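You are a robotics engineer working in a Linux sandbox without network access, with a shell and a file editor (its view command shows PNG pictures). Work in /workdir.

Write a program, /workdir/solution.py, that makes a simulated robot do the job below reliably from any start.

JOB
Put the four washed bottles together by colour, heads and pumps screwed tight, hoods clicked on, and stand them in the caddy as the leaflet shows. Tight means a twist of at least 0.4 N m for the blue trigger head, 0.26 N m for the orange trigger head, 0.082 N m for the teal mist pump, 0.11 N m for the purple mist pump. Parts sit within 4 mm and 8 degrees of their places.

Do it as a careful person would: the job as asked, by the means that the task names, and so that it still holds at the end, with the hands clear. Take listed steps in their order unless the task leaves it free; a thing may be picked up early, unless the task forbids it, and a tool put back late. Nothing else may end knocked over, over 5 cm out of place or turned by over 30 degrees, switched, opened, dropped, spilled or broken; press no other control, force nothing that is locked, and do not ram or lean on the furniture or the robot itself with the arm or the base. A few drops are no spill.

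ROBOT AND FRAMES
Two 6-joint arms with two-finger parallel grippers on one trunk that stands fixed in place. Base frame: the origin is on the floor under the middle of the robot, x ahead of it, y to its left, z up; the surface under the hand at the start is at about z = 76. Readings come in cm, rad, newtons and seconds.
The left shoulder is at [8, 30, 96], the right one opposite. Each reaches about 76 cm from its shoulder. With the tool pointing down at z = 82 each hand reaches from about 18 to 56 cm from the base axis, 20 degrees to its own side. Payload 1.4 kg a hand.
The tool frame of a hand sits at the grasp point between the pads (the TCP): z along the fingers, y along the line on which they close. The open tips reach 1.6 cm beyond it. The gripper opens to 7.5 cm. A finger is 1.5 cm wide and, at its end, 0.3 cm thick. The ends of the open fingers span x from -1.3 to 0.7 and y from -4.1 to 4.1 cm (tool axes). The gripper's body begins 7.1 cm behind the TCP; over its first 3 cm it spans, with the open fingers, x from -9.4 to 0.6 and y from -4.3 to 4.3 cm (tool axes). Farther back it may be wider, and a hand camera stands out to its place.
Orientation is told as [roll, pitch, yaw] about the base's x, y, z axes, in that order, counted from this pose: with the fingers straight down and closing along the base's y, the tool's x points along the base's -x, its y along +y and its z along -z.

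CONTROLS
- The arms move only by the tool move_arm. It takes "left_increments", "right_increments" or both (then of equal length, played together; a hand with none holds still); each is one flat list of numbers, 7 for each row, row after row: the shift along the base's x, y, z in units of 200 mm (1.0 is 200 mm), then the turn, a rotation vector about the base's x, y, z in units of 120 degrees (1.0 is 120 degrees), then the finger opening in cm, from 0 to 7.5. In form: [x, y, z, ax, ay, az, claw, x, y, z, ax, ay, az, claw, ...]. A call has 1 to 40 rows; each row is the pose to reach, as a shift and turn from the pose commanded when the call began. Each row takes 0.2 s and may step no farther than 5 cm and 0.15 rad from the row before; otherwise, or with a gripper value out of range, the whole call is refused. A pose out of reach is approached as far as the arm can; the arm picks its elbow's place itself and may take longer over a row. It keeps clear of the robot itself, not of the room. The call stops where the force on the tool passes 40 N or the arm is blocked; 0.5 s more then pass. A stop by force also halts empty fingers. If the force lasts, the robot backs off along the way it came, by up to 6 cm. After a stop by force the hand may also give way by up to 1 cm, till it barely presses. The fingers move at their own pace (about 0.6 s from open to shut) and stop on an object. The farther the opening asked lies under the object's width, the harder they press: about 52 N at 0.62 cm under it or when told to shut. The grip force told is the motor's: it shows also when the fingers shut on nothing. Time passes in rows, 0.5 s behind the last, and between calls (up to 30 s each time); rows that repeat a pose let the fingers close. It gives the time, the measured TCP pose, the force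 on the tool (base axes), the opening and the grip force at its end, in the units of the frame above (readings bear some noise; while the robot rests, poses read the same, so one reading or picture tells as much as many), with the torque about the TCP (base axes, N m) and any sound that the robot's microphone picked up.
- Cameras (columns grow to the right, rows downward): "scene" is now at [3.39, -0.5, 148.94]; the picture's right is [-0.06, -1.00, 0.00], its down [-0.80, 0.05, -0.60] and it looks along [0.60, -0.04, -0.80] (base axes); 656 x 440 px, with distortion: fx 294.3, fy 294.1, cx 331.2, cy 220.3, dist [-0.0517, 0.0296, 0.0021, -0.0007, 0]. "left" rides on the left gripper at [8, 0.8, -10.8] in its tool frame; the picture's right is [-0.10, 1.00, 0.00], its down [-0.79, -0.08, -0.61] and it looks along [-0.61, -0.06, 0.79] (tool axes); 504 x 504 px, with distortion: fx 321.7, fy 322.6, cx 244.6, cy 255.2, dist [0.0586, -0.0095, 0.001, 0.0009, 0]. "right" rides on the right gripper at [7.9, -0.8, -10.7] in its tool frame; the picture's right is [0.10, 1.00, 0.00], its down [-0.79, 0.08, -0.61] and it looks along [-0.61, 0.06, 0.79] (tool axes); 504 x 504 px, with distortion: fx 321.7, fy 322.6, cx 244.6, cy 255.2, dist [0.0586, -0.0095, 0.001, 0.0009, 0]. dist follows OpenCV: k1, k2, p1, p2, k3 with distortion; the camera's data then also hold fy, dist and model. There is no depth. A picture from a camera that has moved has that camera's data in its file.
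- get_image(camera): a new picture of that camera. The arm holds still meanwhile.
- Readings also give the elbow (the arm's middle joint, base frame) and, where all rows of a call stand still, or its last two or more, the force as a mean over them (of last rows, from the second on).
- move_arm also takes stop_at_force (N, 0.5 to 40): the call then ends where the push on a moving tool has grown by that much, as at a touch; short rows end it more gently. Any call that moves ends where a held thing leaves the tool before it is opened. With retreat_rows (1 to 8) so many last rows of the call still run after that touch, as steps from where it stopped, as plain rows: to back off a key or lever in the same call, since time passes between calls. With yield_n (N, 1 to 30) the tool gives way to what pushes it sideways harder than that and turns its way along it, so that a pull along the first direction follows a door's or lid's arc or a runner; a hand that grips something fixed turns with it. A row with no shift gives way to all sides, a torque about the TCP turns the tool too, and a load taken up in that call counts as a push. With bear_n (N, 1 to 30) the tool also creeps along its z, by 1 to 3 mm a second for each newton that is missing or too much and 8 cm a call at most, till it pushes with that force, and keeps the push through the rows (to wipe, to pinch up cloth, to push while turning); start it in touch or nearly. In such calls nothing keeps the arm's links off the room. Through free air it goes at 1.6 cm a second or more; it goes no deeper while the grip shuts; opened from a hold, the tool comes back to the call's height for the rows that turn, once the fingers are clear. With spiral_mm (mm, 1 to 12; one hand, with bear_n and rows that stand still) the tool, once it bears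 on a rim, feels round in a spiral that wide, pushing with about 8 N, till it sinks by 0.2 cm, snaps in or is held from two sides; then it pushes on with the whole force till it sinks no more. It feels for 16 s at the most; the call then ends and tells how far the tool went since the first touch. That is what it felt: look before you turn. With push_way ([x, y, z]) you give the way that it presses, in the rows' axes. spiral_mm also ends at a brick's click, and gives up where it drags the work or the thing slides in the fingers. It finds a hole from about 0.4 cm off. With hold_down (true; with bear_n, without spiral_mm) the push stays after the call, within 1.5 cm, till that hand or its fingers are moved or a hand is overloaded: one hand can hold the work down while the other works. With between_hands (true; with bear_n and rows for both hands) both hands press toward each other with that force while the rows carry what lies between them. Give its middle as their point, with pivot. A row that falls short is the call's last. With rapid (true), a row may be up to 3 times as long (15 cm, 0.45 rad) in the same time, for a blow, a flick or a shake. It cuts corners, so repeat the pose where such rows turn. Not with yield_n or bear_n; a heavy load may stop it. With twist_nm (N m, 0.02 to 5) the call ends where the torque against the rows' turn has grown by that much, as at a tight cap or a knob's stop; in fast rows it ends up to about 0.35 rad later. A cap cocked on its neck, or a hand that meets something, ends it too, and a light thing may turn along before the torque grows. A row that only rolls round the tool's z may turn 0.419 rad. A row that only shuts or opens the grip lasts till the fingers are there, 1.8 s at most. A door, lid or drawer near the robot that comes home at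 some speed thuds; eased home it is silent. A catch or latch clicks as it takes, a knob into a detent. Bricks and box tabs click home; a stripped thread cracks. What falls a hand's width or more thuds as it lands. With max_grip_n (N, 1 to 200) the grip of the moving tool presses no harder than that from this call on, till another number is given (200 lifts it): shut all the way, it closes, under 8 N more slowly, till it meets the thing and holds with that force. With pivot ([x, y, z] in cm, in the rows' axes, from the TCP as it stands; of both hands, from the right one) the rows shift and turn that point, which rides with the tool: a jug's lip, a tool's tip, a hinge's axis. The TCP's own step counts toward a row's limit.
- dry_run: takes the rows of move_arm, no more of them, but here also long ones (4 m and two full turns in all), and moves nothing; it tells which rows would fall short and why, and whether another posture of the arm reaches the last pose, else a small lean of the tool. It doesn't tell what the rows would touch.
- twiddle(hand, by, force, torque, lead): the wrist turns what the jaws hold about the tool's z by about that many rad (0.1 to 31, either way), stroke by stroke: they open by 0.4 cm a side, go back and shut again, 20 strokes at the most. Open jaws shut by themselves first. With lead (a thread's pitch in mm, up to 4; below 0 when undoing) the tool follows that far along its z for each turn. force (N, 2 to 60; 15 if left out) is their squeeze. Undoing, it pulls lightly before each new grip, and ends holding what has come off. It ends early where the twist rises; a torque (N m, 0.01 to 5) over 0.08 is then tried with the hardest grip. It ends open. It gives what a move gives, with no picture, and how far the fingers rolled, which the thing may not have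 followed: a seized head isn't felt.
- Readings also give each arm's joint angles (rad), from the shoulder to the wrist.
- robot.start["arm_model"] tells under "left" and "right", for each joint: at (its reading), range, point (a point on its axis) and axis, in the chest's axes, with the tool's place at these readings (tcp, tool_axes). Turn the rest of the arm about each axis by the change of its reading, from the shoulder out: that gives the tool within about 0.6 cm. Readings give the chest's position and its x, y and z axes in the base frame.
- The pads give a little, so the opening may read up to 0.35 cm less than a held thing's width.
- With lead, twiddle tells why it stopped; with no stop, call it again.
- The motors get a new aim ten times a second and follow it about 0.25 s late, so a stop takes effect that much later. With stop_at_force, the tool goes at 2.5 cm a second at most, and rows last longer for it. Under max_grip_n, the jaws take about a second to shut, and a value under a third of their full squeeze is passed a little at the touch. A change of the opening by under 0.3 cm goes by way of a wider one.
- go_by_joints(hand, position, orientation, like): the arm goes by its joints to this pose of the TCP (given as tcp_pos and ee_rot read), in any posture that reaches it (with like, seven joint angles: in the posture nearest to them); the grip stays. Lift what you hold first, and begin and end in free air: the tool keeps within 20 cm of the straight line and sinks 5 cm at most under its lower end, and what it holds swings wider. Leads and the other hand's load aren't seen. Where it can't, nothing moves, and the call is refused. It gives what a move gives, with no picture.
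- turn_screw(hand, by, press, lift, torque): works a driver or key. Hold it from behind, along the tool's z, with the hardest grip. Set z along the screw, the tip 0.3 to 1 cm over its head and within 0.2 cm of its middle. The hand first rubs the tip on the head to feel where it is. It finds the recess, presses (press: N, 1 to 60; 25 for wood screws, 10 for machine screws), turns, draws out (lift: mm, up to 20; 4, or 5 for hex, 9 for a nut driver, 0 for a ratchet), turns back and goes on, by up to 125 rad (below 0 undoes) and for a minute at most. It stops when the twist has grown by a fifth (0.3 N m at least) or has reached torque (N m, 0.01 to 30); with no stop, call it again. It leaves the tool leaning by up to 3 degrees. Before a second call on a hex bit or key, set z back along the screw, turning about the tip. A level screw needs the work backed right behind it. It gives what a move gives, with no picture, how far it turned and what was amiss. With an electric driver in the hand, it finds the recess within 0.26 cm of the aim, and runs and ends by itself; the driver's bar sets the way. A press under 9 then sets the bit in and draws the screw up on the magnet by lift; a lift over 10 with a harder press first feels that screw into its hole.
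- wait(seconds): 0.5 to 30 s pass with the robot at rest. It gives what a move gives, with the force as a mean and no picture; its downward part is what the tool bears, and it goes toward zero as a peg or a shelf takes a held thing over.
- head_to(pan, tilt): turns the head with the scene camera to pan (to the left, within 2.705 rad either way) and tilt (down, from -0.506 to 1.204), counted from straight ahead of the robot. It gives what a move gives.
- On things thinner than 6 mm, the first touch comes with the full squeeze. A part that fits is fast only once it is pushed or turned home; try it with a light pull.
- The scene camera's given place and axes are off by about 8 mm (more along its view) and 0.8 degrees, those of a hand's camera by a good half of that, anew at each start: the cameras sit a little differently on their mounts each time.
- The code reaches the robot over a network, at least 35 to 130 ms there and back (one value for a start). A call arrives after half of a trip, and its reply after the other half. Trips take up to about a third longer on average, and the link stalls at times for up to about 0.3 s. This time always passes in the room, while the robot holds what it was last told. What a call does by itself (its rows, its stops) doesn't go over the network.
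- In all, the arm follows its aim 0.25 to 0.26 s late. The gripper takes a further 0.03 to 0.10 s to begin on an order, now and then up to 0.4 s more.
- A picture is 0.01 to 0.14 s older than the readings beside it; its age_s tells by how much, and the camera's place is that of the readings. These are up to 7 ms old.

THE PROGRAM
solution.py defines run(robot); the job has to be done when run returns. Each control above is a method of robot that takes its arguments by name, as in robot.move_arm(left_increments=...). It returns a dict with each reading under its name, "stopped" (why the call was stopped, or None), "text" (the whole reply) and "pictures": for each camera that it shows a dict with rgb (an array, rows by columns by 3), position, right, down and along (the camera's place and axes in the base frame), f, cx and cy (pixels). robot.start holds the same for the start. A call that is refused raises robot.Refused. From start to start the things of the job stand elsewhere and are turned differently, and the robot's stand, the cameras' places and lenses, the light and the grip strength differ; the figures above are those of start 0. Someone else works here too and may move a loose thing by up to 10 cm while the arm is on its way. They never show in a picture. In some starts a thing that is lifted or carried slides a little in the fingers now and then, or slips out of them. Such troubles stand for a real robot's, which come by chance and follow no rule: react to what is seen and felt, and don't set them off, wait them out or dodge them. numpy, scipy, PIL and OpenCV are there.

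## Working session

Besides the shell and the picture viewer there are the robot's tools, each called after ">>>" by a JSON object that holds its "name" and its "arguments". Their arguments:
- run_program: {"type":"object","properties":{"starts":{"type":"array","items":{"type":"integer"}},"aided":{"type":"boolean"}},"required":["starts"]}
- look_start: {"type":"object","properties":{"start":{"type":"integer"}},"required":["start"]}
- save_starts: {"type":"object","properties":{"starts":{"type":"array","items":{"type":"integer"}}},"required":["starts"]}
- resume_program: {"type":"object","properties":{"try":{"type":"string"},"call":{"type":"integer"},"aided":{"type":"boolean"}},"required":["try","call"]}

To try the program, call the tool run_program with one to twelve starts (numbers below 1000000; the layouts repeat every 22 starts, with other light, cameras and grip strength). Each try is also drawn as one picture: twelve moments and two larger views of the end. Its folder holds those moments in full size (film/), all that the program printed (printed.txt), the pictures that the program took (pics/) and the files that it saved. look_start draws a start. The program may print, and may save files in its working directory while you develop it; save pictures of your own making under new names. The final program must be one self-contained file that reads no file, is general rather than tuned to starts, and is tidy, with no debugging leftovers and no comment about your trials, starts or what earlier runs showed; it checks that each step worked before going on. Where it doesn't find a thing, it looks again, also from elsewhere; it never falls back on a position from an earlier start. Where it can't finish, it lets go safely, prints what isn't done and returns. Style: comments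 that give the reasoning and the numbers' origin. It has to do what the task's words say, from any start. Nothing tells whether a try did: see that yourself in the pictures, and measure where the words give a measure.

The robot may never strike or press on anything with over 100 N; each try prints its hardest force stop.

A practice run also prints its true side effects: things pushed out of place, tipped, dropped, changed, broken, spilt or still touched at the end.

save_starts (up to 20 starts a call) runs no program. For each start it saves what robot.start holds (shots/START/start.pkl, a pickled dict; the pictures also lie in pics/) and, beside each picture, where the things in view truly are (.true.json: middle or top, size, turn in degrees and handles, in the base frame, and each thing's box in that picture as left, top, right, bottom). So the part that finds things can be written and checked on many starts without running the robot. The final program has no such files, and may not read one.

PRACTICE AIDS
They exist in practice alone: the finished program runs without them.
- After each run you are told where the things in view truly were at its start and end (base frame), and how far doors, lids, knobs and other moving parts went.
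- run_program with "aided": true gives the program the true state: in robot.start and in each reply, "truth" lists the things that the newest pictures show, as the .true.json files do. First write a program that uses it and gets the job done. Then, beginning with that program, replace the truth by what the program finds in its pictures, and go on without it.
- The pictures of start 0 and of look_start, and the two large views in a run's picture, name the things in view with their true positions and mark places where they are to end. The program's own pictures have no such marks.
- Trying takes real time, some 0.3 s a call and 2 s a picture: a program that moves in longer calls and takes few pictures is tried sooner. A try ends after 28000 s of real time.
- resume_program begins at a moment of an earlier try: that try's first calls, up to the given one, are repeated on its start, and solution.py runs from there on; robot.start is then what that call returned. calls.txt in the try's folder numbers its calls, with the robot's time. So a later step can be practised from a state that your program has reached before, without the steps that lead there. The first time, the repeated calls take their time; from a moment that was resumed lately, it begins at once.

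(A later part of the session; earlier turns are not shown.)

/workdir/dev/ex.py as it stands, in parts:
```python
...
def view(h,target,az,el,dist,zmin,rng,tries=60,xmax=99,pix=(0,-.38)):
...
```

>>> {"name": "run_program", "arguments": {"starts": [2,7,13,15,12,20], "aided": true}}

```text
start 2: the program ran to its end; ended at 105 s after 71 calls; force stops 0; side effects: none; picture: runs/009_start2/film.png
truly, at the start (base frame, cm): blue sprayer body middle [54.4, 29.4, 82.4], turned -47.0 degrees; teal mister body middle [63.4, 2.7, 77.8], turned -95.0 degrees; purple mister body middle [28.0, 7.1, 81.0], turned -159.0 degrees; orange sprayer body middle [45.1, 15.2, 82.4], turned -109.0 degrees; blue trigger head middle [54.3, -20.6, 78.8], turned 171.0 degrees; orange trigger head middle [52.1, -34.2, 79.3], turned -77.0 degrees; teal mist pump middle [40.5, -25.0, 82.6], turned -90.0 degrees; purple mist pump middle [40.5, -32.0, 82.6], turned -90.0 degrees; teal spray hood middle [25.8, -27.4, 77.2], turned -159.0 degrees; purple spray hood middle [33.5, -33.2, 77.8], turned 128.0 degrees; blue gym shorts middle [45.7, 67.9, 79.5], its own corners (two of the hem, then the upper outer ends) [[46.9, 72.2, 76.1], [35.3, 71.5, 76.1], [34.1, 60.6, 76.5], [48.7, 58.1, 76.2]], the middle of its top edge [38.3, 65.3, 76.2], 18% lying open; sponge middle [65.0, 48.0, 77.6]; right bench drawer middle [44.8, -44.0, 63.3], slid to 0.0 (shut 0.0, open 31.0)
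truly, at the end (base frame, cm): blue sprayer body middle [54.4, 29.4, 82.4], turned -47.0 degrees; teal mister body middle [63.4, 2.7, 77.8], turned -95.0 degrees; purple mister body middle [28.0, 7.1, 81.0], turned -159.0 degrees; orange sprayer body middle [45.1, 15.2, 82.4], turned -109.0 degrees; blue trigger head middle [54.3, -20.6, 78.8], turned 171.0 degrees; orange trigger head middle [52.1, -34.2, 79.3], turned -77.0 degrees; teal mist pump middle [40.5, -25.0, 82.6], turned -90.0 degrees; purple mist pump middle [40.5, -32.0, 82.6], turned -90.0 degrees; teal spray hood middle [25.8, -27.4, 77.2], turned -159.0 degrees; purple spray hood middle [33.5, -33.2, 77.8], turned 128.0 degrees; blue gym shorts middle [45.7, 67.9, 79.5], its own corners (two of the hem, then the upper outer ends) [[46.9, 72.2, 76.1], [35.3, 71.5, 76.1], [34.1, 60.6, 76.5], [48.7, 58.1, 76.2]], the middle of its top edge [38.3, 65.3, 76.2], 18% lying open
truly, parts that move: right bench drawer slides from 0 (shut) to 310 (open) mm: 0 at the start, 0 to 0 on the way, 0 at the end; left bench drawer slides from 0 (shut) to 310 (open) mm: 0 at the start, 0 to 0 on the way, 0 at the end; soap pump slides from 0 (shut) to 13 (open) mm: -0 at the start, -0 to -0 on the way, -0 at the end

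start 7: the program ran to its end; ended at 118 s after 65 calls; force stops 0; side effects: none; picture: runs/009_start7/film.png
truly, at the start (base frame, cm): blue sprayer body middle [35.1, 9.4, 82.4], turned 174.0 degrees; teal mister body middle [39.0, -23.0, 81.0], turned -4.0 degrees; purple mister body middle [59.6, 3.6, 81.0], turned 32.0 degrees; orange sprayer body middle [37.6, -2.5, 82.4], turned 85.0 degrees; blue trigger head middle [52.7, -31.5, 79.0], turned 7.0 degrees; orange trigger head middle [52.5, -46.2, 78.9], turned -20.0 degrees; teal mist pump middle [45.5, -30.0, 82.6], turned -90.0 degrees; purple mist pump middle [45.5, -37.0, 82.6], turned -90.0 degrees; teal spray hood middle [33.7, -29.0, 77.8], turned 101.0 degrees; purple spray hood middle [34.2, -38.0, 77.8], turned 87.0 degrees; blue gym shorts middle [50.7, 62.9, 79.5], its own corners (two of the hem, then the upper outer ends) [[51.9, 67.2, 76.1], [40.3, 66.5, 76.1], [39.1, 55.6, 76.5], [53.7, 53.1, 76.2]], the middle of its top edge [43.3, 60.3, 76.2], 18% lying open
truly, at the end (base frame, cm): blue sprayer body middle [35.1, 9.4, 82.4], turned 174.0 degrees; teal mister body middle [39.0, -23.0, 81.0], turned -4.0 degrees; purple mister body middle [59.6, 3.6, 81.0], turned 32.0 degrees; orange sprayer body middle [37.6, -2.5, 82.4], turned 85.0 degrees; blue trigger head middle [52.7, -31.5, 79.0], turned 7.0 degrees; orange trigger head middle [52.5, -46.2, 78.9], turned -20.0 degrees; teal mist pump middle [45.5, -30.0, 82.6], turned -90.0 degrees; purple mist pump middle [45.5, -37.0, 82.6], turned -90.0 degrees; teal spray hood middle [33.7, -29.0, 77.8], turned 101.0 degrees; purple spray hood middle [34.2, -38.0, 77.8], turned 87.0 degrees; blue gym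 shorts middle [50.7, 62.9, 79.5], its own corners (two of the hem, then the upper outer ends) [[51.9, 67.2, 76.1], [40.3, 66.5, 76.1], [39.1, 55.6, 76.5], [53.7, 53.1, 76.2]], the middle of its top edge [43.3, 60.3, 76.2], 18% lying open
truly, parts that move: left bench drawer slides from 0 (shut) to 310 (open) mm: 0 at the start, 0 to 0 on the way, 0 at the end

start 13: the program ran to its end; ended at 112 s after 69 calls; force stops 0; side effects: none; picture: runs/009_start13/film.png
truly, at the start (base frame, cm): blue sprayer body middle [39.3, 36.8, 82.4], turned -122.0 degrees; teal mister body middle [33.3, -5.5, 81.0], turned 4.0 degrees; purple mister body middle [60.8, 13.1, 81.0], turned 101.0 degrees; orange sprayer body middle [39.7, 16.9, 82.4], turned 38.0 degrees; blue trigger head middle [55.4, -20.0, 84.7], turned 0.0 degrees; orange trigger head middle [56.4, -54.0, 79.2], turned -162.0 degrees; teal mist pump middle [45.5, -20.0, 82.6], turned -90.0 degrees; purple mist pump middle [45.5, -27.0, 82.6], turned -90.0 degrees; teal spray hood middle [30.4, -14.8, 77.2], turned -62.0 degrees; purple spray hood middle [38.3, -29.4, 77.8], turned -64.0 degrees; left bench drawer middle [49.8, 23.0, 63.3], slid to 0.0 (shut 0.0, open 31.0); right bench drawer middle [49.8, -39.0, 63.3], slid to 0.0 (shut 0.0, open 31.0); brown work mat middle [47.5, 0.0, 81.3], turned -90.0 degrees; bottle caddy middle [49.5, 0.0, 78.4], turned -90.0 degrees; bottle leaflet middle [73.5, -15.0, 89.3], turned -90.0 degrees; sponge middle [70.0, 53.0, 77.6]
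truly, at the end (base frame, cm): blue sprayer body middle [39.3, 36.8, 82.4], turned -122.0 degrees; teal mister body middle [33.3, -5.5, 81.0], turned 4.0 degrees; purple mister body middle [60.8, 13.1, 81.0], turned 101.0 degrees; orange sprayer body middle [39.7, 16.9, 82.4], turned 38.0 degrees; blue trigger head middle [55.4, -20.0, 84.7], turned 0.0 degrees; orange trigger head middle [56.4, -54.0, 79.2], turned -162.0 degrees; teal mist pump middle [45.5, -20.0, 82.6], turned -90.0 degrees; purple mist pump middle [45.5, -27.0, 82.6], turned -90.0 degrees; teal spray hood middle [30.4, -14.8, 77.2], turned -62.0 degrees; purple spray hood middle [38.3, -29.4, 77.8], turned -64.0 degrees; blue gym shorts middle [50.7, 72.9, 79.5], its own corners (two of the hem, then the upper outer ends) [[51.9, 77.2, 76.1], [40.2, 76.5, 76.1], [39.0, 65.6, 76.5], [53.6, 63.1, 76.2]], the middle of its top edge [43.3, 70.3, 76.2], 18% lying open
truly, parts that move: left bench drawer slides from 0 (shut) to 310 (open) mm: 0 at the start, 0 to 0 on the way, 0 at the end; right bench drawer slides from 0 (shut) to 310 (open) mm: 0 at the start, 0 to 0 on the way, 0 at the end

start 15: the program ran to its end; ended at 117 s after 77 calls; force stops 0; side effects: none; picture: runs/009_start15/film.png
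truly, at the start (base frame, cm): blue sprayer body middle [53.8, -1.5, 82.4], turned -52.0 degrees; teal mister body middle [28.7, -25.6, 81.0], turned -163.0 degrees; purple mister body middle [36.8, 7.4, 81.0], turned -121.0 degrees; orange sprayer body middle [29.9, 0.1, 82.4], turned -38.0 degrees; blue trigger head middle [50.4, -35.0, 84.7], turned 0.0 degrees; orange trigger head middle [47.1, -51.6, 79.0], turned -122.0 degrees; teal mist pump middle [40.4, -35.3, 82.6], turned -28.0 degrees; purple mist pump middle [40.5, -42.0, 82.6], turned -90.0 degrees; teal spray hood middle [32.4, -37.8, 77.8], turned -114.0 degrees; purple spray hood middle [35.1, -46.4, 77.8], turned 35.0 degrees; sponge middle [65.0, 38.0, 77.6]; blue gym shorts middle [45.7, 57.9, 79.5], its own corners (two of the hem, then the upper outer ends) [[46.9, 62.2, 76.1], [35.2, 61.5, 76.1], [34.0, 50.6, 76.5], [48.6, 48.1, 76.2]], the middle of its top edge [38.3, 55.3, 76.2], 18% lying open; left bench drawer middle [44.8, 8.0, 63.3], slid to 0.0 (shut 0.0, open 31.0); right bench drawer middle [44.8, -54.0, 63.3], slid to 0.0 (shut 0.0, open 31.0)
truly, at the end (base frame, cm): blue sprayer body middle [53.8, -1.5, 82.4], turned -52.0 degrees; teal mister body middle [28.7, -25.6, 81.0], turned -163.0 degrees; purple mister body middle [36.8, 7.4, 81.0], turned -121.0 degrees; orange sprayer body middle [29.9, 0.1, 82.4], turned -38.0 degrees; blue trigger head middle [50.4, -35.0, 84.7], turned 0.0 degrees; orange trigger head middle [47.1, -51.6, 79.0], turned -122.0 degrees; teal mist pump middle [40.4, -35.3, 82.6], turned -28.0 degrees; purple mist pump middle [40.5, -42.0, 82.6], turned -90.0 degrees; teal spray hood middle [32.4, -37.8, 77.8], turned -114.0 degrees; purple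 spray hood middle [35.1, -46.4, 77.8], turned 35.0 degrees; blue gym shorts middle [45.7, 57.9, 79.5], its own corners (two of the hem, then the upper outer ends) [[46.9, 62.2, 76.1], [35.2, 61.5, 76.1], [34.0, 50.6, 76.5], [48.6, 48.1, 76.2]], the middle of its top edge [38.3, 55.3, 76.2], 18% lying open
truly, parts that move: left bench drawer slides from 0 (shut) to 310 (open) mm: 0 at the start, 0 to 0 on the way, 0 at the end; right bench drawer slides from 0 (shut) to 310 (open) mm: 0 at the start, 0 to 0 on the way, 0 at the end

start 12: the program ran to its end; ended at 95 s after 59 calls; force stops 0; side effects: none; picture: runs/009_start12/film.png
truly, at the start (base frame, cm): blue sprayer body middle [40.6, 41.2, 82.4], turned 31.0 degrees; teal mister body middle [50.6, 42.3, 81.0], turned 169.0 degrees; purple mister body middle [73.2, 17.6, 77.6], turned -92.0 degrees; orange sprayer body middle [55.3, 52.2, 78.5], turned -171.0 degrees; blue trigger head middle [57.4, -18.6, 79.0], turned -83.0 degrees; orange trigger head middle [58.8, -32.4, 79.0], turned -101.0 degrees; teal mist pump middle [50.5, -15.0, 82.6], turned -90.0 degrees; purple mist pump middle [50.5, -22.0, 82.6], turned -90.0 degrees; teal spray hood middle [46.8, -14.0, 77.8], turned -94.0 degrees; purple spray hood middle [46.4, -27.5, 77.8], turned 9.0 degrees
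truly, at the end (base frame, cm): blue sprayer body middle [40.6, 41.2, 82.4], turned 31.0 degrees; teal mister body middle [50.6, 42.3, 81.0], turned 169.0 degrees; purple mister body middle [73.2, 17.6, 77.6], turned -92.0 degrees; orange sprayer body middle [55.3, 52.2, 78.5], turned -171.0 degrees; blue trigger head middle [57.4, -18.6, 79.0], turned -83.0 degrees; orange trigger head middle [58.8, -32.4, 79.0], turned -101.0 degrees; teal mist pump middle [50.5, -15.0, 82.6], turned -90.0 degrees; purple mist pump middle [50.5, -22.0, 82.6], turned -90.0 degrees; teal spray hood middle [46.8, -14.0, 77.8], turned -94.0 degrees; purple spray hood middle [46.4, -27.5, 77.8], turned 9.0 degrees
truly, parts that move: left bench drawer slides from 0 (shut) to 310 (open) mm: 0 at the start, 0 to 0 on the way, 0 at the end; right bench drawer slides from 0 (shut) to 310 (open) mm: 0 at the start, 0 to 0 on the way, 0 at the end

start 20: the program ran to its end; ended at 117 s after 78 calls; force stops 0; side effects: none; picture: runs/009_start20/film.png
truly, at the start (base frame, cm): blue sprayer body middle [42.6, 5.6, 82.4], turned -128.0 degrees; teal mister body middle [40.3, 22.2, 81.0], turned 114.0 degrees; purple mister body middle [41.8, 15.7, 81.0], turned -169.0 degrees; orange sprayer body middle [59.5, 23.1, 82.4], turned 173.0 degrees; blue trigger head middle [60.4, -20.0, 84.7], turned 0.0 degrees; orange trigger head middle [39.3, -41.0, 83.1], turned 177.0 degrees; teal mist pump middle [50.5, -20.0, 82.6], turned -90.0 degrees; purple mist pump middle [50.5, -27.0, 82.6], turned -90.0 degrees; teal spray hood middle [38.9, -13.3, 77.8], turned 130.0 degrees; purple spray hood middle [44.5, -30.2, 77.8], turned 73.0 degrees; left bench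 drawer middle [54.8, 23.0, 63.3], slid to 0.0 (shut 0.0, open 31.0); right bench drawer middle [54.8, -39.0, 63.3], slid to 0.0 (shut 0.0, open 31.0); brown work mat middle [52.5, 0.0, 81.3], turned -90.0 degrees; bottle caddy middle [54.5, 0.0, 78.4], turned -90.0 degrees; bottle leaflet middle [78.5, -15.0, 89.3], turned -90.0 degrees
truly, at the end (base frame, cm): blue sprayer body middle [42.6, 5.6, 82.4], turned -128.0 degrees; teal mister body middle [40.3, 22.2, 81.0], turned 114.0 degrees; purple mister body middle [41.8, 15.7, 81.0], turned -169.0 degrees; orange sprayer body middle [59.5, 23.1, 82.4], turned 173.0 degrees; blue trigger head middle [60.4, -20.0, 84.7], turned 0.0 degrees; orange trigger head middle [39.3, -41.0, 83.1], turned 177.0 degrees; teal mist pump middle [50.5, -20.0, 82.6], turned -90.0 degrees; purple mist pump middle [50.5, -27.0, 82.6], turned -90.0 degrees; teal spray hood middle [38.9, -13.3, 77.8], turned 130.0 degrees; purple spray hood middle [44.5, -30.2, 77.8], turned 73.0 degrees; blue gym shorts middle [55.7, 72.9, 79.5], its own corners (two of the hem, then the upper outer ends) [[56.9, 77.2, 76.1], [45.2, 76.5, 76.1], [44.0, 65.6, 76.5], [58.6, 63.1, 76.2]], the middle of its top edge [48.3, 70.3, 76.2], 18% lying open
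truly, parts that move: left bench drawer slides from 0 (shut) to 310 (open) mm: 0 at the start, 0 to 0 on the way, 0 at the end; right bench drawer slides from 0 (shut) to 310 (open) mm: 0 at the start, 0 to 0 on the way, 0 at the end
```

```bash
cd /workdir; grep -c none runs/009*/out.txt; grep STOP runs/009*/out.txt | cut -c1-200
```

```text
runs/009_start12/out.txt:21
runs/009_start13/out.txt:17
runs/009_start15/out.txt:13
runs/009_start2/out.txt:15
runs/009_start20/out.txt:12
runs/009_start7/out.txt:20
```

```bash
cd /workdir; cat > dev/logs.py <<'E'
import pickle,cv2,numpy as np
def load(d): return pickle.load(open(f'/workdir/runs/{d}/log.pkl','rb'))
def grid(ims,cols,out):
    h=max(i.shape[0] for i in ims);w=max(i.shape[1] for i in ims)
    ims=[cv2.copyMakeBorder(i,0,h-i.shape[0],0,w-i.shape[1],0) for i in ims]
    while len(ims)%cols: ims.append(ims[0]*0)
    cv2.imwrite(out,np.vstack([np.hstack(ims[i:i+cols]) for i in range(0,len(ims),cols)]))
def label(im,t):
    im=np.ascontiguousarray(im); cv2.putText(im,str(t),(4,16),0,.55,(0,0,255),2); return im
E
cd dev; python3 - <<'E'
from logs import *
import collections
ims=[]
for s in [2,7,13,15,12,20]:
    L=load(f'009_start{s}')
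    print(s,collections.Counter((l['cam'],l['tag']) for l in L if l['tag'] not in('open','shut','half','s0','s1','s2')))
    for i,l in enumerate(L):
        if 'head' in l['tag'] and s in (2,13,15,20): ims.append(label(l['pic']['rgb'][:300,70:430,::-1],f'{s}:{i}'))
print(len(ims)); grid(ims[:25],5,'../v/a.png')
E
```

```text
2 Counter({('left', 'kit'): 8, ('right', 'kit'): 6, ('right', 'orange head'): 5, ('left', 'blue sprayer body'): 2, ('left', 'orange sprayer body'): 2, ('left', 'purple mister body'): 1})
7 Counter({('left', 'kit'): 8, ('right', 'kit'): 6, ('left', 'blue sprayer body'): 2, ('left', 'orange sprayer body'): 2, ('left', 'teal mister body'): 1})
13 Counter({('right', 'kit'): 7, ('left', 'kit'): 5, ('right', 'blue head'): 4, ('left', 'blue sprayer body'): 2, ('left', 'orange sprayer body'): 2, ('left', 'teal mister body'): 1, ('right', 'orange head'): 1})
15 Counter({('left', 'kit'): 7, ('right', 'kit'): 7, ('right', 'blue head'): 4, ('left', 'blue sprayer body'): 2, ('left', 'teal mister body'): 2, ('left', 'purple mister body'): 2, ('left', 'orange sprayer body'): 2})
12 Counter({('right', 'kit'): 8, ('left', 'kit'): 6, ('left', 'blue sprayer body'): 2, ('left', 'teal mister body'): 2})
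20 Counter({('left', 'kit'): 6, ('right', 'orange head'): 5, ('right', 'kit'): 4, ('right', 'blue head'): 4, ('left', 'blue sprayer body'): 2, ('left', 'teal mister body'): 2, ('left', 'purple mister body'): 2, ('left', 'orange sprayer body'): 2})
23
```

View /workdir/v/a.png

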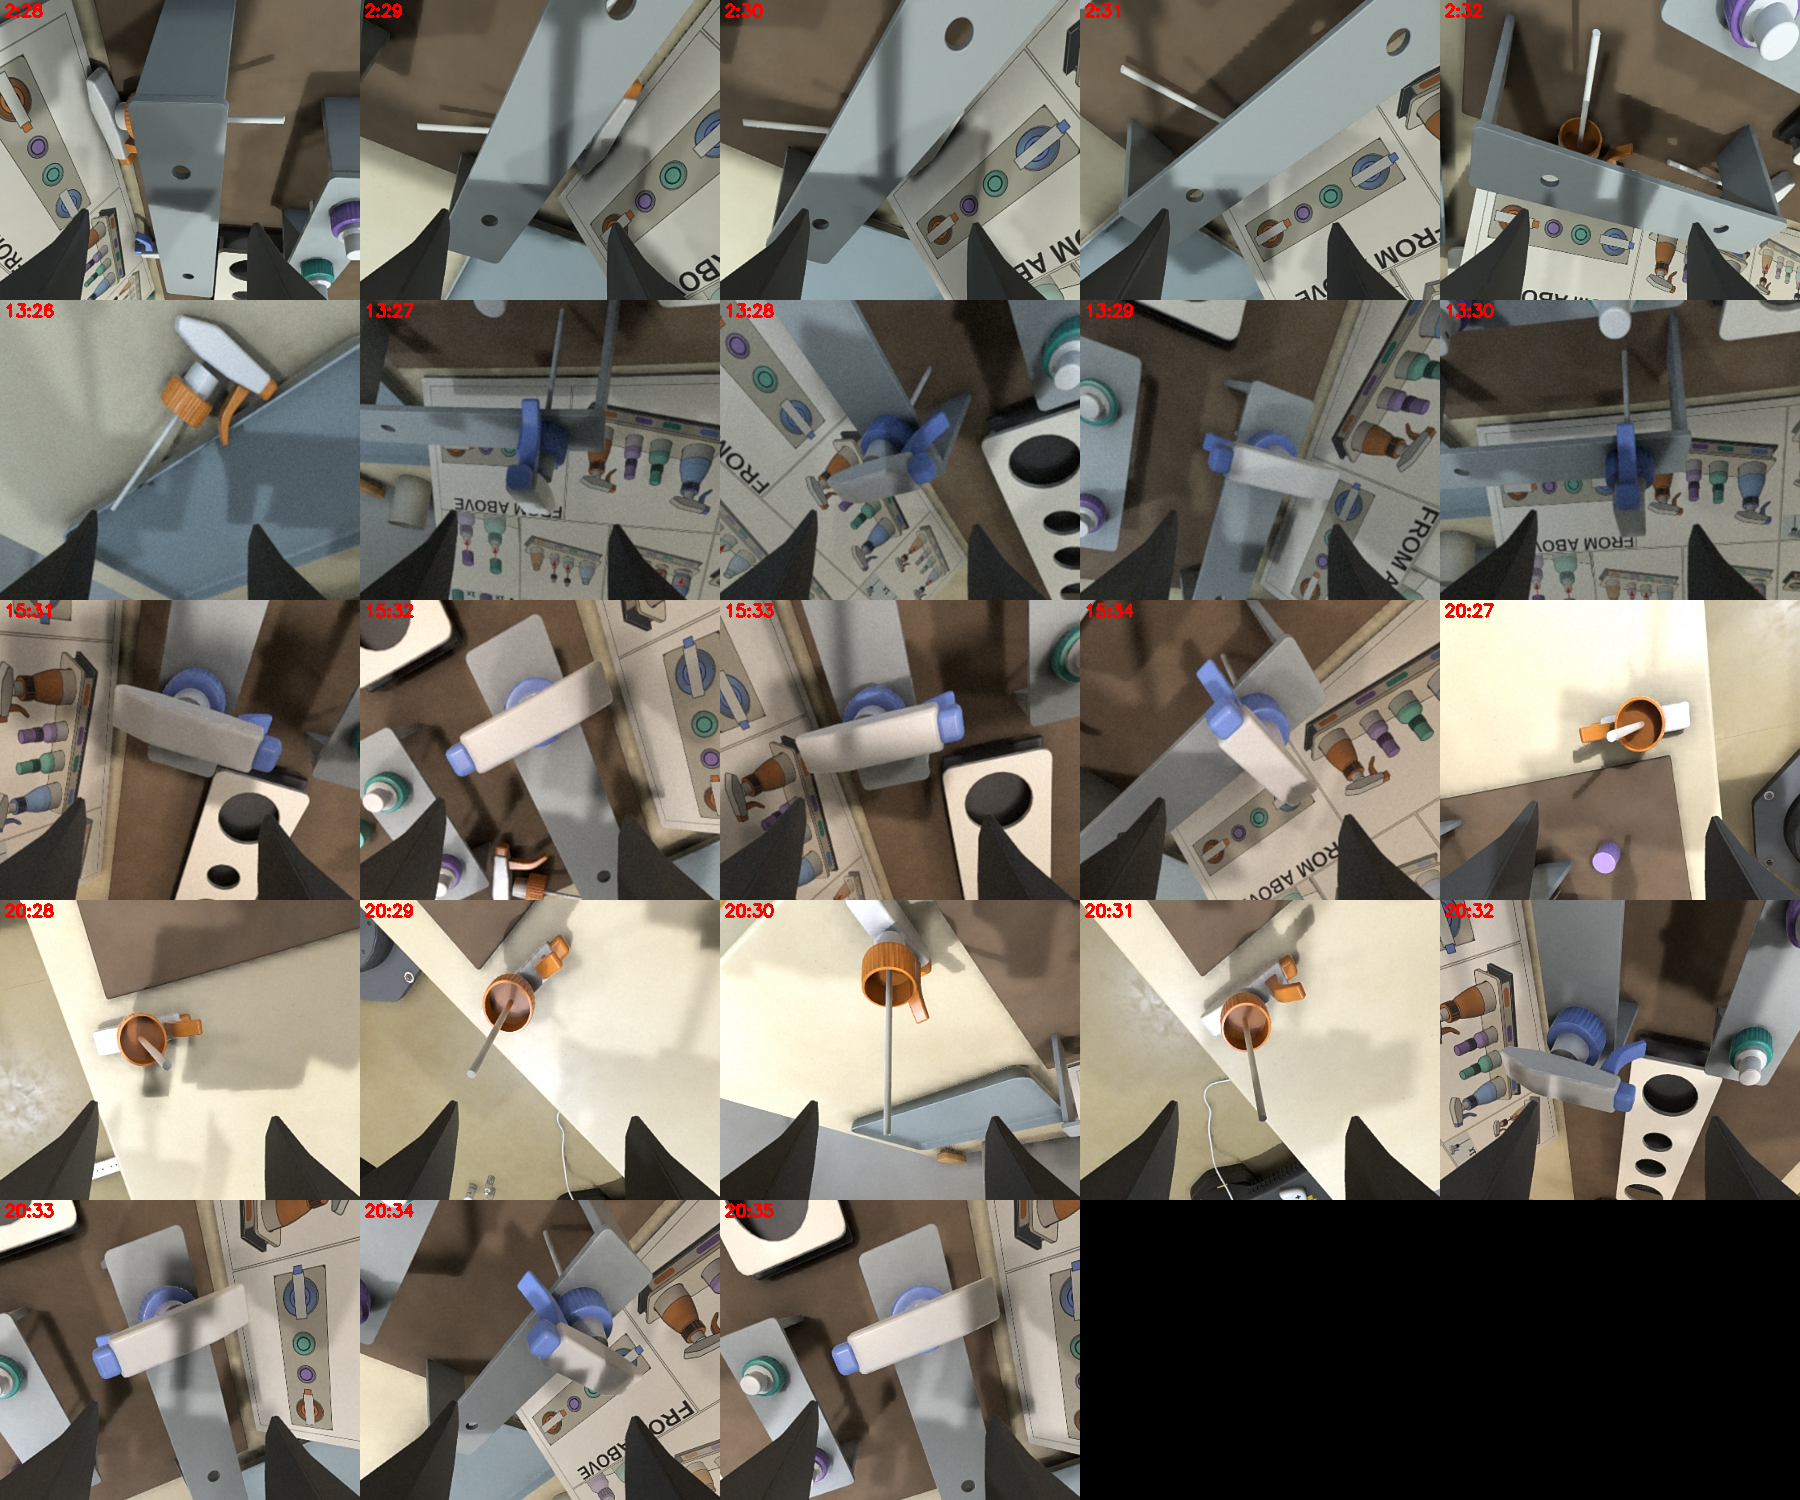

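```bash
cd /workdir; mkdir -p src; cat > src/a_geom.py <<'E'
import itertools
from functools import lru_cache

import cv2
import numpy as np
from scipy.spatial import ConvexHull
from scipy.spatial.transform import Rotation

cv2.setNumThreads(1)
RNG = np.random.default_rng(0)
DEG = np.pi / 180
UP = np.array([0.0, 0.0, 1.0])
norm = np.linalg.norm


class Failed(Exception):
    """A step did not work; the caller looks again and tries anew."""


# ---------------------------------------------------------------------------------------------
# Poses are 4 x 4 matrices in cm. Most helpers also take stacks of them.
# ---------------------------------------------------------------------------------------------

def unit(v):
    v = np.asarray(v, float)
    return v / np.maximum(norm(v, axis=-1, keepdims=True), 1e-9)


def rot(vector):
    vector = np.asarray(vector, float)
    return Rotation.from_rotvec(vector.reshape(-1, 3)).as_matrix().reshape(vector.shape + (3,))


def rotvec(R):
    return Rotation.from_matrix(R.reshape(-1, 3, 3)).as_rotvec().reshape(R.shape[:-1])


def pose(p=(0, 0, 0), R=np.eye(3)):
    p, R = np.asarray(p, float), np.asarray(R, float)
    T = np.zeros(np.broadcast_shapes(p.shape[:-1], R.shape[:-2]) + (4, 4))
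    T[..., :3, :3], T[..., :3, 3], T[..., 3, 3] = R, p, 1
    return T


def spin(axis, angle):
    """The pose that turns by angle about coordinate axis 0, 1 or 2."""
    angle = np.asarray(angle, float)
    T = np.zeros(angle.shape + (4, 4))
    i, j = (axis + 1) % 3, (axis + 2) % 3
    T[..., axis, axis] = T[..., 3, 3] = 1
    T[..., i, i] = T[..., j, j] = np.cos(angle)
    T[..., j, i], T[..., i, j] = np.sin(angle), -np.sin(angle)
    return T


def inv(T):
    R = np.swapaxes(T[..., :3, :3], -1, -2)
    return pose(-(R @ T[..., :3, 3:])[..., 0], R)


def carry(T, points):
    """Points of a body at pose T, in the frame that T is given in."""
    return points @ np.swapaxes(T[..., :3, :3], -1, -2) + T[..., None, :3, 3]


def at(T, point):
    return T[..., :3, :3] @ np.asarray(point, float) + T[..., :3, 3]


def shifted(T, by):
    return pose(by) @ T


def nudged(T, step, pivot):
    """T after a shift step[:3] and a turn step[3:] about pivot, both in the outer frame's axes."""
    R = rot(step[..., 3:])
    return pose(pivot + step[..., :3] - (R @ pivot[..., None])[..., 0], R) @ T


def step_between(A, B, pivot):
    """The step with which nudged() takes A to B."""
    D = B @ inv(A)
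    return np.concatenate([at(D, pivot) - pivot, rotvec(D[..., :3, :3])], -1)


def blend(A, B, parts):
    """Poses on the straight way from A to B."""
    pivot = A[:3, 3]
    return nudged(A, np.outer(parts, step_between(A, B, pivot)), pivot)


def swing(a, b):
    """The shortest rotation that takes direction a to b."""
    axis = np.cross(a, b)
    return rot(unit(axis) * np.arctan2(norm(axis, axis=-1), np.sum(a * b, -1))[..., None])


def angle(a, b):
    return np.arccos(np.clip(np.sum(unit(a) * unit(b), -1), -1, 1))


def wrap(a):
    return (a + np.pi) % (2 * np.pi) - np.pi


def spread(shift, turn):
    """Covariance of a step from its standard deviations in cm and degrees."""
    return np.diag(np.r_[np.ones(3) * shift, np.ones(3) * turn * DEG] ** 2)


# ---------------------------------------------------------------------------------------------
# Shapes are unions of convex solids. The same model serves for collision tests, for what hides
# what, and for the outlines that are matched with the pictures.
# ---------------------------------------------------------------------------------------------

def box(xs, ys, zs):
    return np.array(list(itertools.product(xs, ys, zs)), float)


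def ring(radius, z, centre=(0, 0), sides=20):
    a = np.arange(sides) * 2 * np.pi / sides
    return np.c_[centre[0] + radius * np.cos(a), centre[1] + radius * np.sin(a), np.full(sides, z)]


def lathe(profile, centre=(0, 0), sides=20):
    return np.vstack([ring(r, z, centre, sides) for r, z in profile])


def slab(outline, half_width):
    """An (x, z) outline drawn out to both sides along y."""
    return np.array([(x, y, z) for x, z in outline for y in (-half_width, half_width)], float)


def plate(xs, ys, zs, corner):
    """A box with rounded upright corners."""
    centres = itertools.product((xs[0] + corner, xs[1] - corner), (ys[0] + corner, ys[1] - corner))
    return np.vstack([ring(corner, z, c, 12) for c in centres for z in zs])


class Solid:
    def __init__(self, points, paint=''):
        hull = ConvexHull(points)
        self.paint, self.corners = paint, points[hull.vertices]
        self.low, self.high = points.min(0), points.max(0)
        self.planes = np.unique(hull.equations.round(4) + 0.0, axis=0)
        self.triangles, normals = points[hull.simplices], hull.equations[:, :3]
        self.edges = []  # both ends, then the normals of both faces
        for face, others in enumerate(hull.neighbors):
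            for k, other in enumerate(others):
                if face < other and normals[face] @ normals[other] < 0.9999:
                    ends = np.delete(self.triangles[face], k, 0)
                    self.edges.append([*ends, normals[face], normals[other]])

    def gap(self, points):
        """Distance to the solid, below zero inside. Off a corner it errs on the near side."""
        outside = norm(np.maximum(np.maximum(self.low - points, points - self.high), 0), axis=1)
        faces = (points @ self.planes[:, :3].T + self.planes[:, 3]).max(1)
        return np.where(faces > 0, np.maximum(faces, outside), faces)

    def entry(self, eye, rays, grow):
        """The multiple of each ray at which it enters the solid, or infinity."""
        found = np.full(len(rays), np.inf)
        middle = (self.low + self.high) / 2 - eye
        radius = norm(self.high - self.low) / 2 + abs(grow)
        near = np.flatnonzero(middle @ middle - (unit(rays) @ middle) ** 2 < radius ** 2)
        slope = rays[near] @ self.planes[:, :3].T
        slope[slope == 0] = 1e-9
        t = (grow - self.planes[:, :3] @ eye - self.planes[:, 3]) / slope
        enter = np.where(slope < 0, t, -np.inf).max(1)
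        leave = np.where(slope > 0, t, np.inf).min(1)
        found[near] = np.where((enter < leave) & (enter > 0), enter, np.inf)
        return found

    def skin(self, spacing):
        """Points about evenly spread over the surface, corners first."""
        dense = [self.corners]
        for a, b, c in self.triangles:
            n = int(2 * max(norm(b - a), norm(c - a), norm(c - b)) / spacing) + 2
            u, v = np.mgrid[0:1:n * 1j, 0:1:n * 1j].reshape(2, -1, 1)
            dense.append((a + u * (b - a) + v * (c - a))[(u + v)[:, 0] < 1.001])
        dense = np.vstack(dense)
        return dense[np.sort(np.unique(np.round(dense / spacing), axis=0, return_index=True)[1])]


class Shape:
    def __init__(self, solids, marks=()):
        """marks are closed lines on an upward face, such as a hole's rim."""
        self.solids = solids
        drawn = [s for s in solids if s.paint]
        edges = [e for s in drawn for e in s.edges]
        paints = [s.paint for s in drawn for _ in s.edges]
        for line in marks:
            edges += [[a, b, UP, UP] for a, b in zip(line, np.roll(line, 1, 0))]
            paints += ['mark'] * len(line)
        self.edges, self.paints = np.array(edges).reshape(-1, 4, 3), np.array(paints)
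        bend = np.sum(self.edges[:, 2] * self.edges[:, 3], 1)
        self.sharp = (bend < np.cos(55 * DEG)) | (self.paints == 'mark')
        self.corners = np.vstack([s.corners for s in solids])
        self.low, self.high = self.corners.min(0), self.corners.max(0)
        self.middle = (self.low + self.high) / 2

    def gap(self, T, points, reach=3.0):
        """Distance of each point from the shape at pose T, capped at reach."""
        found = np.full(len(points), reach)
        outer = carry(T, self.corners)
        near = np.flatnonzero(within(points, outer.min(0) - reach, outer.max(0) + reach))
        local = carry(inv(T), points[near])
        for solid in self.solids if len(near) else ():
            inside = within(local, solid.low - reach, solid.high + reach)
            found[near[inside]] = np.minimum(found[near[inside]], solid.gap(local[inside]))
        return found

    def entry(self, T, eye, rays, grow=0.0):
        eye, rays = at(inv(T), eye), rays @ T[:3, :3]
        return np.min([s.entry(eye, rays, grow) for s in self.solids], 0)

    def outline(self, eye, step):
        """Points on the silhouette and the creases that face eye, step rad apart as it sees them,
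        with their edge's direction, the way out of the solid and the paint inside the edge."""
        a, b, n1, n2 = self.edges.transpose(1, 0, 2)
        faces1, faces2 = np.sum(n1 * (eye - a), 1) > 0, np.sum(n2 * (eye - a), 1) > 0
        rim = faces1 != faces2
        span = np.where(rim | (self.sharp & faces1), angle(a - eye, b - eye), 0)
        ends = np.cumsum(span)
        stops = np.arange(step / 2, ends[-1], step)
        i = np.searchsorted(ends, stops)
        part = 1 - (ends[i] - stops) / span[i]
        far_a, far_b = norm(a[i] - eye, axis=1), norm(b[i] - eye, axis=1)
        part = (part * far_a / (part * far_a + (1 - part) * far_b))[:, None]
        return (a[i] + part * (b[i] - a[i]), unit(b[i] - a[i]), n1[i] + n2[i],
                np.where(rim[i], self.paints[i], 'crease'))

    @lru_cache(None)
    def skin(self, spacing):
        return np.vstack([s.skin(spacing) for s in self.solids])


def within(points, low, high):
    inside = (points[:, 2] > low[2]) & (points[:, 2] < high[2])
    for k in (0, 1):
        inside &= (points[:, k] > low[k]) & (points[:, k] < high[k])
    return inside
E
cat > src/b_arm.py <<'E'


# ---------------------------------------------------------------------------------------------
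# Arm kinematics. Lengths and joint ranges are those of robot.start["arm_model"]; the joint that
# cannot move is left out. A yaw joint carries three parallel pitch joints, then a side bend and
# a roll whose axes meet in the wrist point, so the inverse has a closed form.
# ---------------------------------------------------------------------------------------------

SIDE = {'left': 1, 'right': -1}
OTHER = {'left': 'right', 'right': 'left'}
JOINT_LOW = np.array([-2.583, -1.536, 0.035, -1.536, 0.035, -2.059])
JOINT_HIGH = np.array([3.019, 2.059, 3.054, 1.536, 3.107, 2.059])
UPPER_ARM, FOREARM, FOREARM_KINK, WRIST_LINK = 26.4, 25.22, 0.2402, 7.39
WRIST = np.array([-4.37, 0, -16.66])  # the wrist point in the tool frame
TOOL_DOWN = np.diag([-1.0, 1, -1, 1])


def chain(hand, q):
    """Shoulder, elbow, last pitch joint and wrist point, and the tool's pose."""
    q, s = np.moveaxis(np.asarray(q, float), -1, 0), SIDE[hand]
    azimuth, pitch = -s * q[0], q[1] + q[2] + q[3]

    def link(length, a):
        return length * np.stack([np.sin(a) * np.cos(azimuth), np.sin(a) * np.sin(azimuth), np.cos(a)], -1)
    links = [link(2, np.pi / 2 + 0 * pitch) + [6, 30 * s, 96], link(UPPER_ARM, q[1]),
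             link(FOREARM, q[1] + q[2] - FOREARM_KINK), link(WRIST_LINK, pitch)]
    joints = np.cumsum(np.stack(links, -2), -2)
    T = spin(2, azimuth) @ spin(1, pitch - np.pi) @ spin(0, s * (q[4] - np.pi / 2)) @ spin(2, s * q[5]) @ TOOL_DOWN
    T[..., :3, 3] = joints[..., 3, :] - T[..., :3, :3] @ WRIST
    return joints, T


def forward(hand, q):
    return chain(hand, q)[1]


def inverse(hand, T):
    """Joint angles for a tool pose. Out of reach, the elbow comes out beyond its range."""
    s = SIDE[hand]
    x, y, h = np.moveaxis(at(T, WRIST) - [6, 30 * s, 96], -1, 0)
    azimuth = np.arctan2(y, x)
    local = spin(2, -azimuth) @ T
    pitch = np.arctan2(local[..., 0, 2], local[..., 2, 2]) % (2 * np.pi)
    bend = np.arcsin(np.clip(local[..., 1, 2], -1, 1))
    rest = spin(0, -bend) @ spin(1, np.pi - pitch) @ local @ TOOL_DOWN
    r, h = np.hypot(x, y) - 2 - WRIST_LINK * np.sin(pitch), h - WRIST_LINK * np.cos(pitch)
    fold = (r * r + h * h - UPPER_ARM ** 2 - FOREARM ** 2) / (2 * UPPER_ARM * FOREARM)
    elbow = np.arccos(np.clip(fold, -1, 1))
    shoulder = np.arctan2(r, h) - np.arctan2(FOREARM * np.sin(elbow), UPPER_ARM + FOREARM * np.cos(elbow))
    elbow = np.where(fold < 1, elbow + FOREARM_KINK, -fold)
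    return np.stack([-s * azimuth, shoulder, elbow, pitch - shoulder - elbow, np.pi / 2 + s * bend,
                     s * np.arctan2(rest[..., 1, 0], rest[..., 0, 0])], -1)


def leeway(q):
    """How far, in rad, a posture is from a joint's end, a straight elbow or the wrist's dead point."""
    ends = np.minimum(q - JOINT_LOW, JOINT_HIGH - q).min(-1)
    return np.minimum(ends, np.minimum((q[..., 2] - FOREARM_KINK - 0.1) * 0.6, 1.4 - abs(q[..., 4] - np.pi / 2)))
E
cat > src/d_view.py <<'E'


# ---------------------------------------------------------------------------------------------
# Pictures, and fitting a shape's outline to them
# ---------------------------------------------------------------------------------------------

def camera_pose(picture):
    u, _, v = np.linalg.svd(np.c_[picture['right'], picture['down'], picture['along']])
    return pose(picture['position'], u @ v)


def sample(image, uv):
    """Bilinear values of an image at a 2-D array of pixel places."""
    return cv2.remap(image, uv.astype(np.float32), None, cv2.INTER_LINEAR, borderMode=cv2.BORDER_REPLICATE)


def lookup(image, uv):
    """Nearest values of an image at any array of pixel places; the border counts for all beyond."""
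    u = np.clip(uv[..., 0] + 0.5, 0, image.shape[1] - 1).astype(np.int32)
    v = np.clip(uv[..., 1] + 0.5, 0, image.shape[0] - 1).astype(np.int32)
    return image[v, u]


class View:
    """An undistorted picture with its camera's pose."""

    def __init__(self, picture, camera):
        self.pose, self.f = camera, picture['f']
        self.centre = np.array([picture['cx'], picture['cy']])
        lens = np.array([[self.f, 0, picture['cx']], [0, picture['fy'], picture['cy']], [0, 0, 1]])
        ideal = lens.copy()
        ideal[1, 1] = self.f
        self.size = np.array(picture['rgb'].shape[1::-1])
        maps = cv2.initUndistortRectifyMap(lens, np.array(picture['dist'], float), None, ideal,
                                           tuple(self.size), cv2.CV_32FC1)
        self.rgb = cv2.remap(np.float32(picture['rgb']), *maps, cv2.INTER_LINEAR, borderMode=cv2.BORDER_REPLICATE)
        # Logarithms make an edge equally strong in light and in shade. Colour counts more than
        # brightness, since shadows change only the latter.
        r, g, b = cv2.split(np.log(cv2.GaussianBlur(self.rgb, (0, 0), 0.7) + 30))
        self.tones = cv2.merge([(r + g + b) / 3, 1.3 * (r - g), 1.3 * (b - (r + g) / 2)])
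        self.robot, self.cache = [], {}  # robot: (shape, pose in the camera's frame) of what it saw of itself

    def project(self, points):
        local = carry(inv(self.pose), points)
        depth = np.maximum(local[..., 2], 1e-3)
        return local[..., :2] / depth[..., None] * self.f + self.centre, depth

    def rays(self, uv):
        return np.c_[(uv - self.centre) / self.f, np.ones(len(uv))] @ self.pose[:3, :3].T

    def shows(self, points, blockers, border=4):
        """Which points lie in the picture with nothing in front of them."""
        uv, depth = self.project(points)
        seen = (depth > 2) & (uv > border).all(1) & (uv < self.size - border).all(1)
        eye = self.pose[:3, 3]
        for shape, T, grow in blockers + [(s, self.pose @ T, grow) for s, T, grow in self.robot]:
            i = np.flatnonzero(seen)
            seen[i] = shape.entry(T, eye, points[i] - eye, grow) > 1
        return seen

    def edge_field(self, blur):
        """Thinned edges as complex numbers of twice their normal's angle, blurred. Matched with an
        outline's direction it is about 1 on an edge and averages out in print and other clutter."""
        if 'edges' not in self.cache:
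            gx, gy = (cv2.Sobel(self.tones, cv2.CV_32F, *d, scale=1 / 8) for d in ((1, 0), (0, 1)))
            field = np.dstack([(gx * gx - gy * gy).sum(2), 2 * (gx * gy).sum(2)])
            power = cv2.magnitude(field[..., 0], field[..., 1]) + 1e-9
            strength = np.sqrt(power)
            ridge = np.clip((strength - 0.75 * cv2.blur(strength, (7, 7))) / (strength + 0.02), 0, 1)
            self.cache['edges'] = field * (ridge / power)[..., None]
        if blur not in self.cache:
            field = cv2.GaussianBlur(self.cache['edges'], (0, 0), blur) * (1.6 * blur)
            field /= np.maximum(1, cv2.magnitude(field[..., 0], field[..., 1]))[..., None]
            field[[0, -1]] = field[:, [0, -1]] = 0
            self.cache[blur] = field[..., 0] + 1j * field[..., 1]
        return self.cache[blur]


class Trace:
    """The visible outline of some shapes in one view, and how it moves when they take a step."""

    def __init__(self, view, parts, pivot, blockers, pixels):
        self.view, eye, found = view, view.pose[:3, 3], []
        for shape, T in parts:
            points, along, out, paints = shape.outline(at(inv(T), eye), pixels / view.f)
            found.append((carry(T, points), along @ T[:3, :3].T, out @ T[:3, :3].T, paints))
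        points, along, out, paints = map(np.concatenate, zip(*found))
        seen = view.shows(points, [(s, T, -0.03) for s, T in parts] + blockers)
        self.share = seen.mean() if len(seen) else 0
        self.points, along, out, self.paints = points[seen], along[seen], out[seen], paints[seen]
        self.uv, depth = view.project(self.points)
        R = view.pose[:3, :3].T
        lens = (view.f * R[:2] - (self.uv - view.centre)[:, :, None] * R[2]) / depth[:, None, None]
        self.motion = np.concatenate([lens, np.cross((self.points - pivot)[:, None], lens)], 2)
        normal = unit((lens @ along[..., None])[:, ::-1, 0] * [1, -1])
        self.normal = normal * np.where(np.sum(normal * (lens @ out[..., None])[..., 0], 1) < 0, -1, 1)[:, None]
        self.slope = (self.normal[:, None] @ self.motion)[:, 0]

    def match(self, steps, blur):
        """Summed edge support for each of many trial steps."""
        uv = self.uv + (steps @ self.motion.reshape(-1, 6).T).reshape(len(steps), -1, 2)
        way = (self.normal[:, 0] - 1j * self.normal[:, 1]).astype(np.complex64) ** 2
        return (lookup(self.view.edge_field(blur), uv) @ way).real + self.view.paint_match(self, uv, blur)

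    def profiles(self, reach):
        """Edge likelihood along each point's normal, in half pixels."""
        offsets = np.arange(-reach - 0.5, reach + 0.6, 0.5)
        uv = self.uv[:, None] + offsets[:, None] * self.normal[:, None]
        aside = 1.2 * self.normal[:, None, ::-1] * [1, -1]
        tones = sum(sample(self.view.tones, uv + k * aside) for k in (-1, 0, 1)) / 3
        change = norm(tones[:, 2:] - tones[:, :-2], axis=2)
        crest = (change / cv2.dilate(change, np.ones((1, 9))).clip(1e-6)) ** 4
        return offsets[1:-1], crest * change ** 2 / (change ** 2 + 0.03 ** 2)


class Fit:
    """Moves parts (shapes with poses) as one body till their outline lies on the views' edges.

    cover is the covariance of the first guess, as a step about pivot. A wide one starts with a
    random search on blurred edges; the last stages settle to a fraction of a pixel. The results
    are move (the rigid correction), weight (its inverse covariance from the pictures alone),
    count (outline points in view) and support (the share of them that found an edge).
    """

    def __init__(self, views, parts, pivot, cover, blockers=(), pixels=5):
        self.views, self.parts, self.pivot, self.pixels = views, parts, pivot, pixels
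        self.blockers, self.prior = list(blockers), np.linalg.inv(cover)
        self.move, self.weight, self.count, self.support = np.eye(4), np.zeros((6, 6)), 0, 0.0
        if self.trace():
            self.search(cover)
        for widths in ((3, 2, 1.5), (1.5, 1, 0.8, 0.8)):
            if self.trace():
                self.settle(widths)

    def trace(self):
        self.step = step_between(np.eye(4), self.move, self.pivot)
        self.here = at(self.move, self.pivot)
        parts = [(shape, self.move @ T) for shape, T in self.parts]
        self.traces = [Trace(v, parts, self.here, self.blockers, self.pixels) for v in self.views]
        self.traces = [t for t in self.traces if len(t.uv) > 5]
        self.count = sum(len(t.uv) for t in self.traces)
        return self.count > 10

    def search(self, cover):
        slope = np.vstack([t.slope for t in self.traces])
        mean = np.zeros(6)
        for _ in range(8):
            pixels = np.sqrt(np.mean(np.sum(slope @ cover * slope, 1)))
            if pixels < 1.3:
                break
            blur = 8 if pixels > 16 else 4 if pixels > 6 else 2
            steps = mean + RNG.normal(size=(400, 6)) @ np.linalg.cholesky(cover).T
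            steps[0] = mean
            # Neighbouring points err together, so the whole outline counts as 150 witnesses at most.
            score = sum(t.match(steps, blur) for t in self.traces) * min(1, 150 / self.count)
            best = steps[np.argsort(0.5 * np.sum(steps @ self.prior * steps, 1) - score)[:20]]
            mean, cover = (best[0] + best[:8].mean(0)) / 2, 0.6 * np.cov(best.T) + 0.15 * cover
        self.move = nudged(self.move, mean, self.here)

    def settle(self, widths):
        offsets, likely = zip(*(t.profiles(2.5 * widths[0] + 1) for t in self.traces))
        offsets, likely = offsets[0], np.vstack(likely)
        slope, step = np.vstack([t.slope for t in self.traces]), np.zeros(6)
        for width in np.repeat(widths, 2):
            pull = likely * np.exp(-0.5 * ((offsets - (slope @ step)[:, None]) / width) ** 2)
            total = pull.sum(1) + 1e-9
            trust = (total / (total + 0.6)) ** 2 * min(1, 150 / self.count) / width ** 2
            self.weight = slope.T * trust @ slope
            step = np.linalg.solve(self.weight + self.prior,
                                   slope.T @ (trust * (pull @ offsets) / total) - self.prior @ self.step)
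        self.found = total > 0.7
        self.support = self.found.mean()
        self.move = nudged(self.move, step, self.here)
E
cat > dev/lib.py <<'E'
# loads src/*.py into one namespace (as the final file will be)
import os
os.environ.setdefault('OPENBLAS_NUM_THREADS','1')
import glob,pickle,time,sys
for _f in sorted(glob.glob('/workdir/src/*.py')): exec(compile(open(_f).read(),_f,'exec'),globals())
from logs import load,grid,label
np.set_printoptions(precision=2,suppress=True,linewidth=170)
if not hasattr(View,'paint_match'): View.paint_match=lambda *a:0
def overlay(v,parts,sc=1,crop=None,blockers=(),col=(0,255,0),px=3,im=None,gain=True):
    if im is None:
        g=min(2.2,200/np.percentile(v.rgb,97)) if gain else 1
        im=cv2.resize(np.clip(v.rgb[...,::-1]*max(g,1),0,255).astype(np.uint8),None,fx=sc,fy=sc,interpolation=cv2.INTER_CUBIC)
    if parts:
        t=Trace(v,parts,np.zeros(3),list(blockers),px)
        for u in t.uv: cv2.circle(im,tuple(np.round(((u+.5)*sc-.5)*4).astype(int)),2 if sc<2 else 4,col,-1,cv2.LINE_AA,2)
    if crop is not None:
        x,y,w,h=[int(c*sc) for c in crop]; im=cv2.copyMakeBorder(im,2000,2000,2000,2000,0)[2000+y:2000+y+h,2000+x:2000+x+w].copy()
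    return im
KITXY={}
for s in range(22):
    import json
    for c in ('scene','left','right'):
        for o in json.load(open(f'/workdir/shots/{s}/pics/000_{c}.true.json'))['things']:
            KITXY.setdefault(s,{})[o['name']]=o
TRUE=KITXY
def kit_true(s):
    c=TRUE[s%22]['purple mist pump']['centre']; return pose([round((c[0]+4-44.5)/5)*5+44.5,round((c[1]+27)/5)*5,0])
def ortho(v,K,origin,du,dv,w,h,res=10):
    u,t=np.meshgrid(np.arange(int(w*res))/res,np.arange(int(h*res))/res)
    P=np.array(origin)+u[...,None]*np.array(du)+t[...,None]*np.array(dv)
    uv,_=v.project(carry(K,P.reshape(-1,3)))
    return cv2.remap(v.rgb,uv.reshape(u.shape+(2,)).astype(np.float32),None,cv2.INTER_CUBIC)
E
cd dev; cat > t1.py <<'E'
from lib import *
# scene cameras registered on caddy top + mat; orthophotos averaged over starts
sh=Shape([Solid(plate((-4.1,4.1),(-14,14),(79.9,80.2),.8),'k'),Solid(box((-17,13),(-38,38),(76,76.6)),'k')])
acc={z:[] for z in (76.3,80.2,84.1,86.6)}
for s in [2,7,13,15,12,20]:
    for l in load(f'009_start{s}'):
        if l['cam']!='scene': continue
        v=View(l['pic'],camera_pose(l['pic'])); K=kit_true(s); t=time.time()
        f=Fit([v],[(sh,K)],v.pose[:3,3],spread(.8,.8))
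        print(s,l['tag'],step_between(np.eye(4),f.move,v.pose[:3,3])*[1,1,1,57,57,57],f.count,round(f.support,2),round(time.time()-t,2))
        v.pose=inv(f.move)@v.pose
        for z in acc: acc[z].append(ortho(v,K,[45,70,z],[0,-1,0],[-1,0,0],150,75,10).astype(np.uint8))
im=np.median(acc[76.3],0).astype(np.uint8)[...,::-1].copy()
for y in range(70,-81,-10): cv2.line(im,((70-y)*10,0),((70-y)*10,750),(0,0,255),1); cv2.putText(im,str(y),((70-y)*10+2,12),0,.45,(0,255,255),1)
for x in range(40,-31,-10): cv2.line(im,(0,(45-x)*10),(1500,(45-x)*10),(0,0,255),1); cv2.putText(im,str(x),(2,(45-x)*10-2),0,.45,(0,255,255),1)
cv2.imwrite('../v/a.png',im)
E
python3 t1.py
```

```text
2 s0 [-0.22  0.03  0.14  0.37  0.31  0.23] 312 0.93 0.04
2 s1 [-0.31  0.2   0.14  0.4   0.14  0.27] 310 0.92 0.04
2 s2 [-0.28 -0.04  0.12  0.01  0.44  0.24] 309 0.92 0.03
7 s0 [-0.02 -0.47  0.26 -0.55  0.01 -0.33] 245 0.96 0.03
7 s1 [-0.02 -0.5   0.33 -0.5   0.25 -0.32] 245 0.99 0.03
7 s2 [ 0.32 -0.37  0.43 -0.5  -0.15 -0.36] 242 0.99 0.03
13 s0 [ 0.33  0.2   0.72  0.07 -0.59  0.58] 218 0.98 0.03
13 s1 [ 0.43  0.08  0.56 -0.27 -0.56  0.64] 217 0.99 0.03
13 s2 [ 0.35  0.24  0.78  0.27 -0.51  0.6 ] 218 0.97 0.03
15 s0 [-0.49 -0.07 -0.28 -0.08  0.14  0.05] 231 0.94 0.03
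15 s1 [-0.46 -0.04 -0.29 -0.08  0.16  0.03] 230 0.96 0.03
15 s2 [-0.44 -0.38 -0.28 -0.16  0.07 -0.04] 230 0.96 0.03
12 s0 [-0.16 -0.1  -1.02  0.05  0.19  0.18] 262 0.98 0.03
12 s1 [-0.19  0.02 -0.93  0.07  0.08  0.2 ] 259 0.97 0.03
12 s2 [ 0.01 -0.16 -1.06  0.03  0.25  0.18] 261 0.97 0.03
20 s0 [ 0.84  0.63 -0.87 -0.05 -0.24  1.02] 288 0.98 0.03
20 s1 [ 1.05  0.46 -0.92 -0.22 -0.23  0.98] 285 0.99 0.03
20 s2 [ 0.54  0.75 -0.78  0.05 -0.21  1.04] 287 0.98 0.03
```

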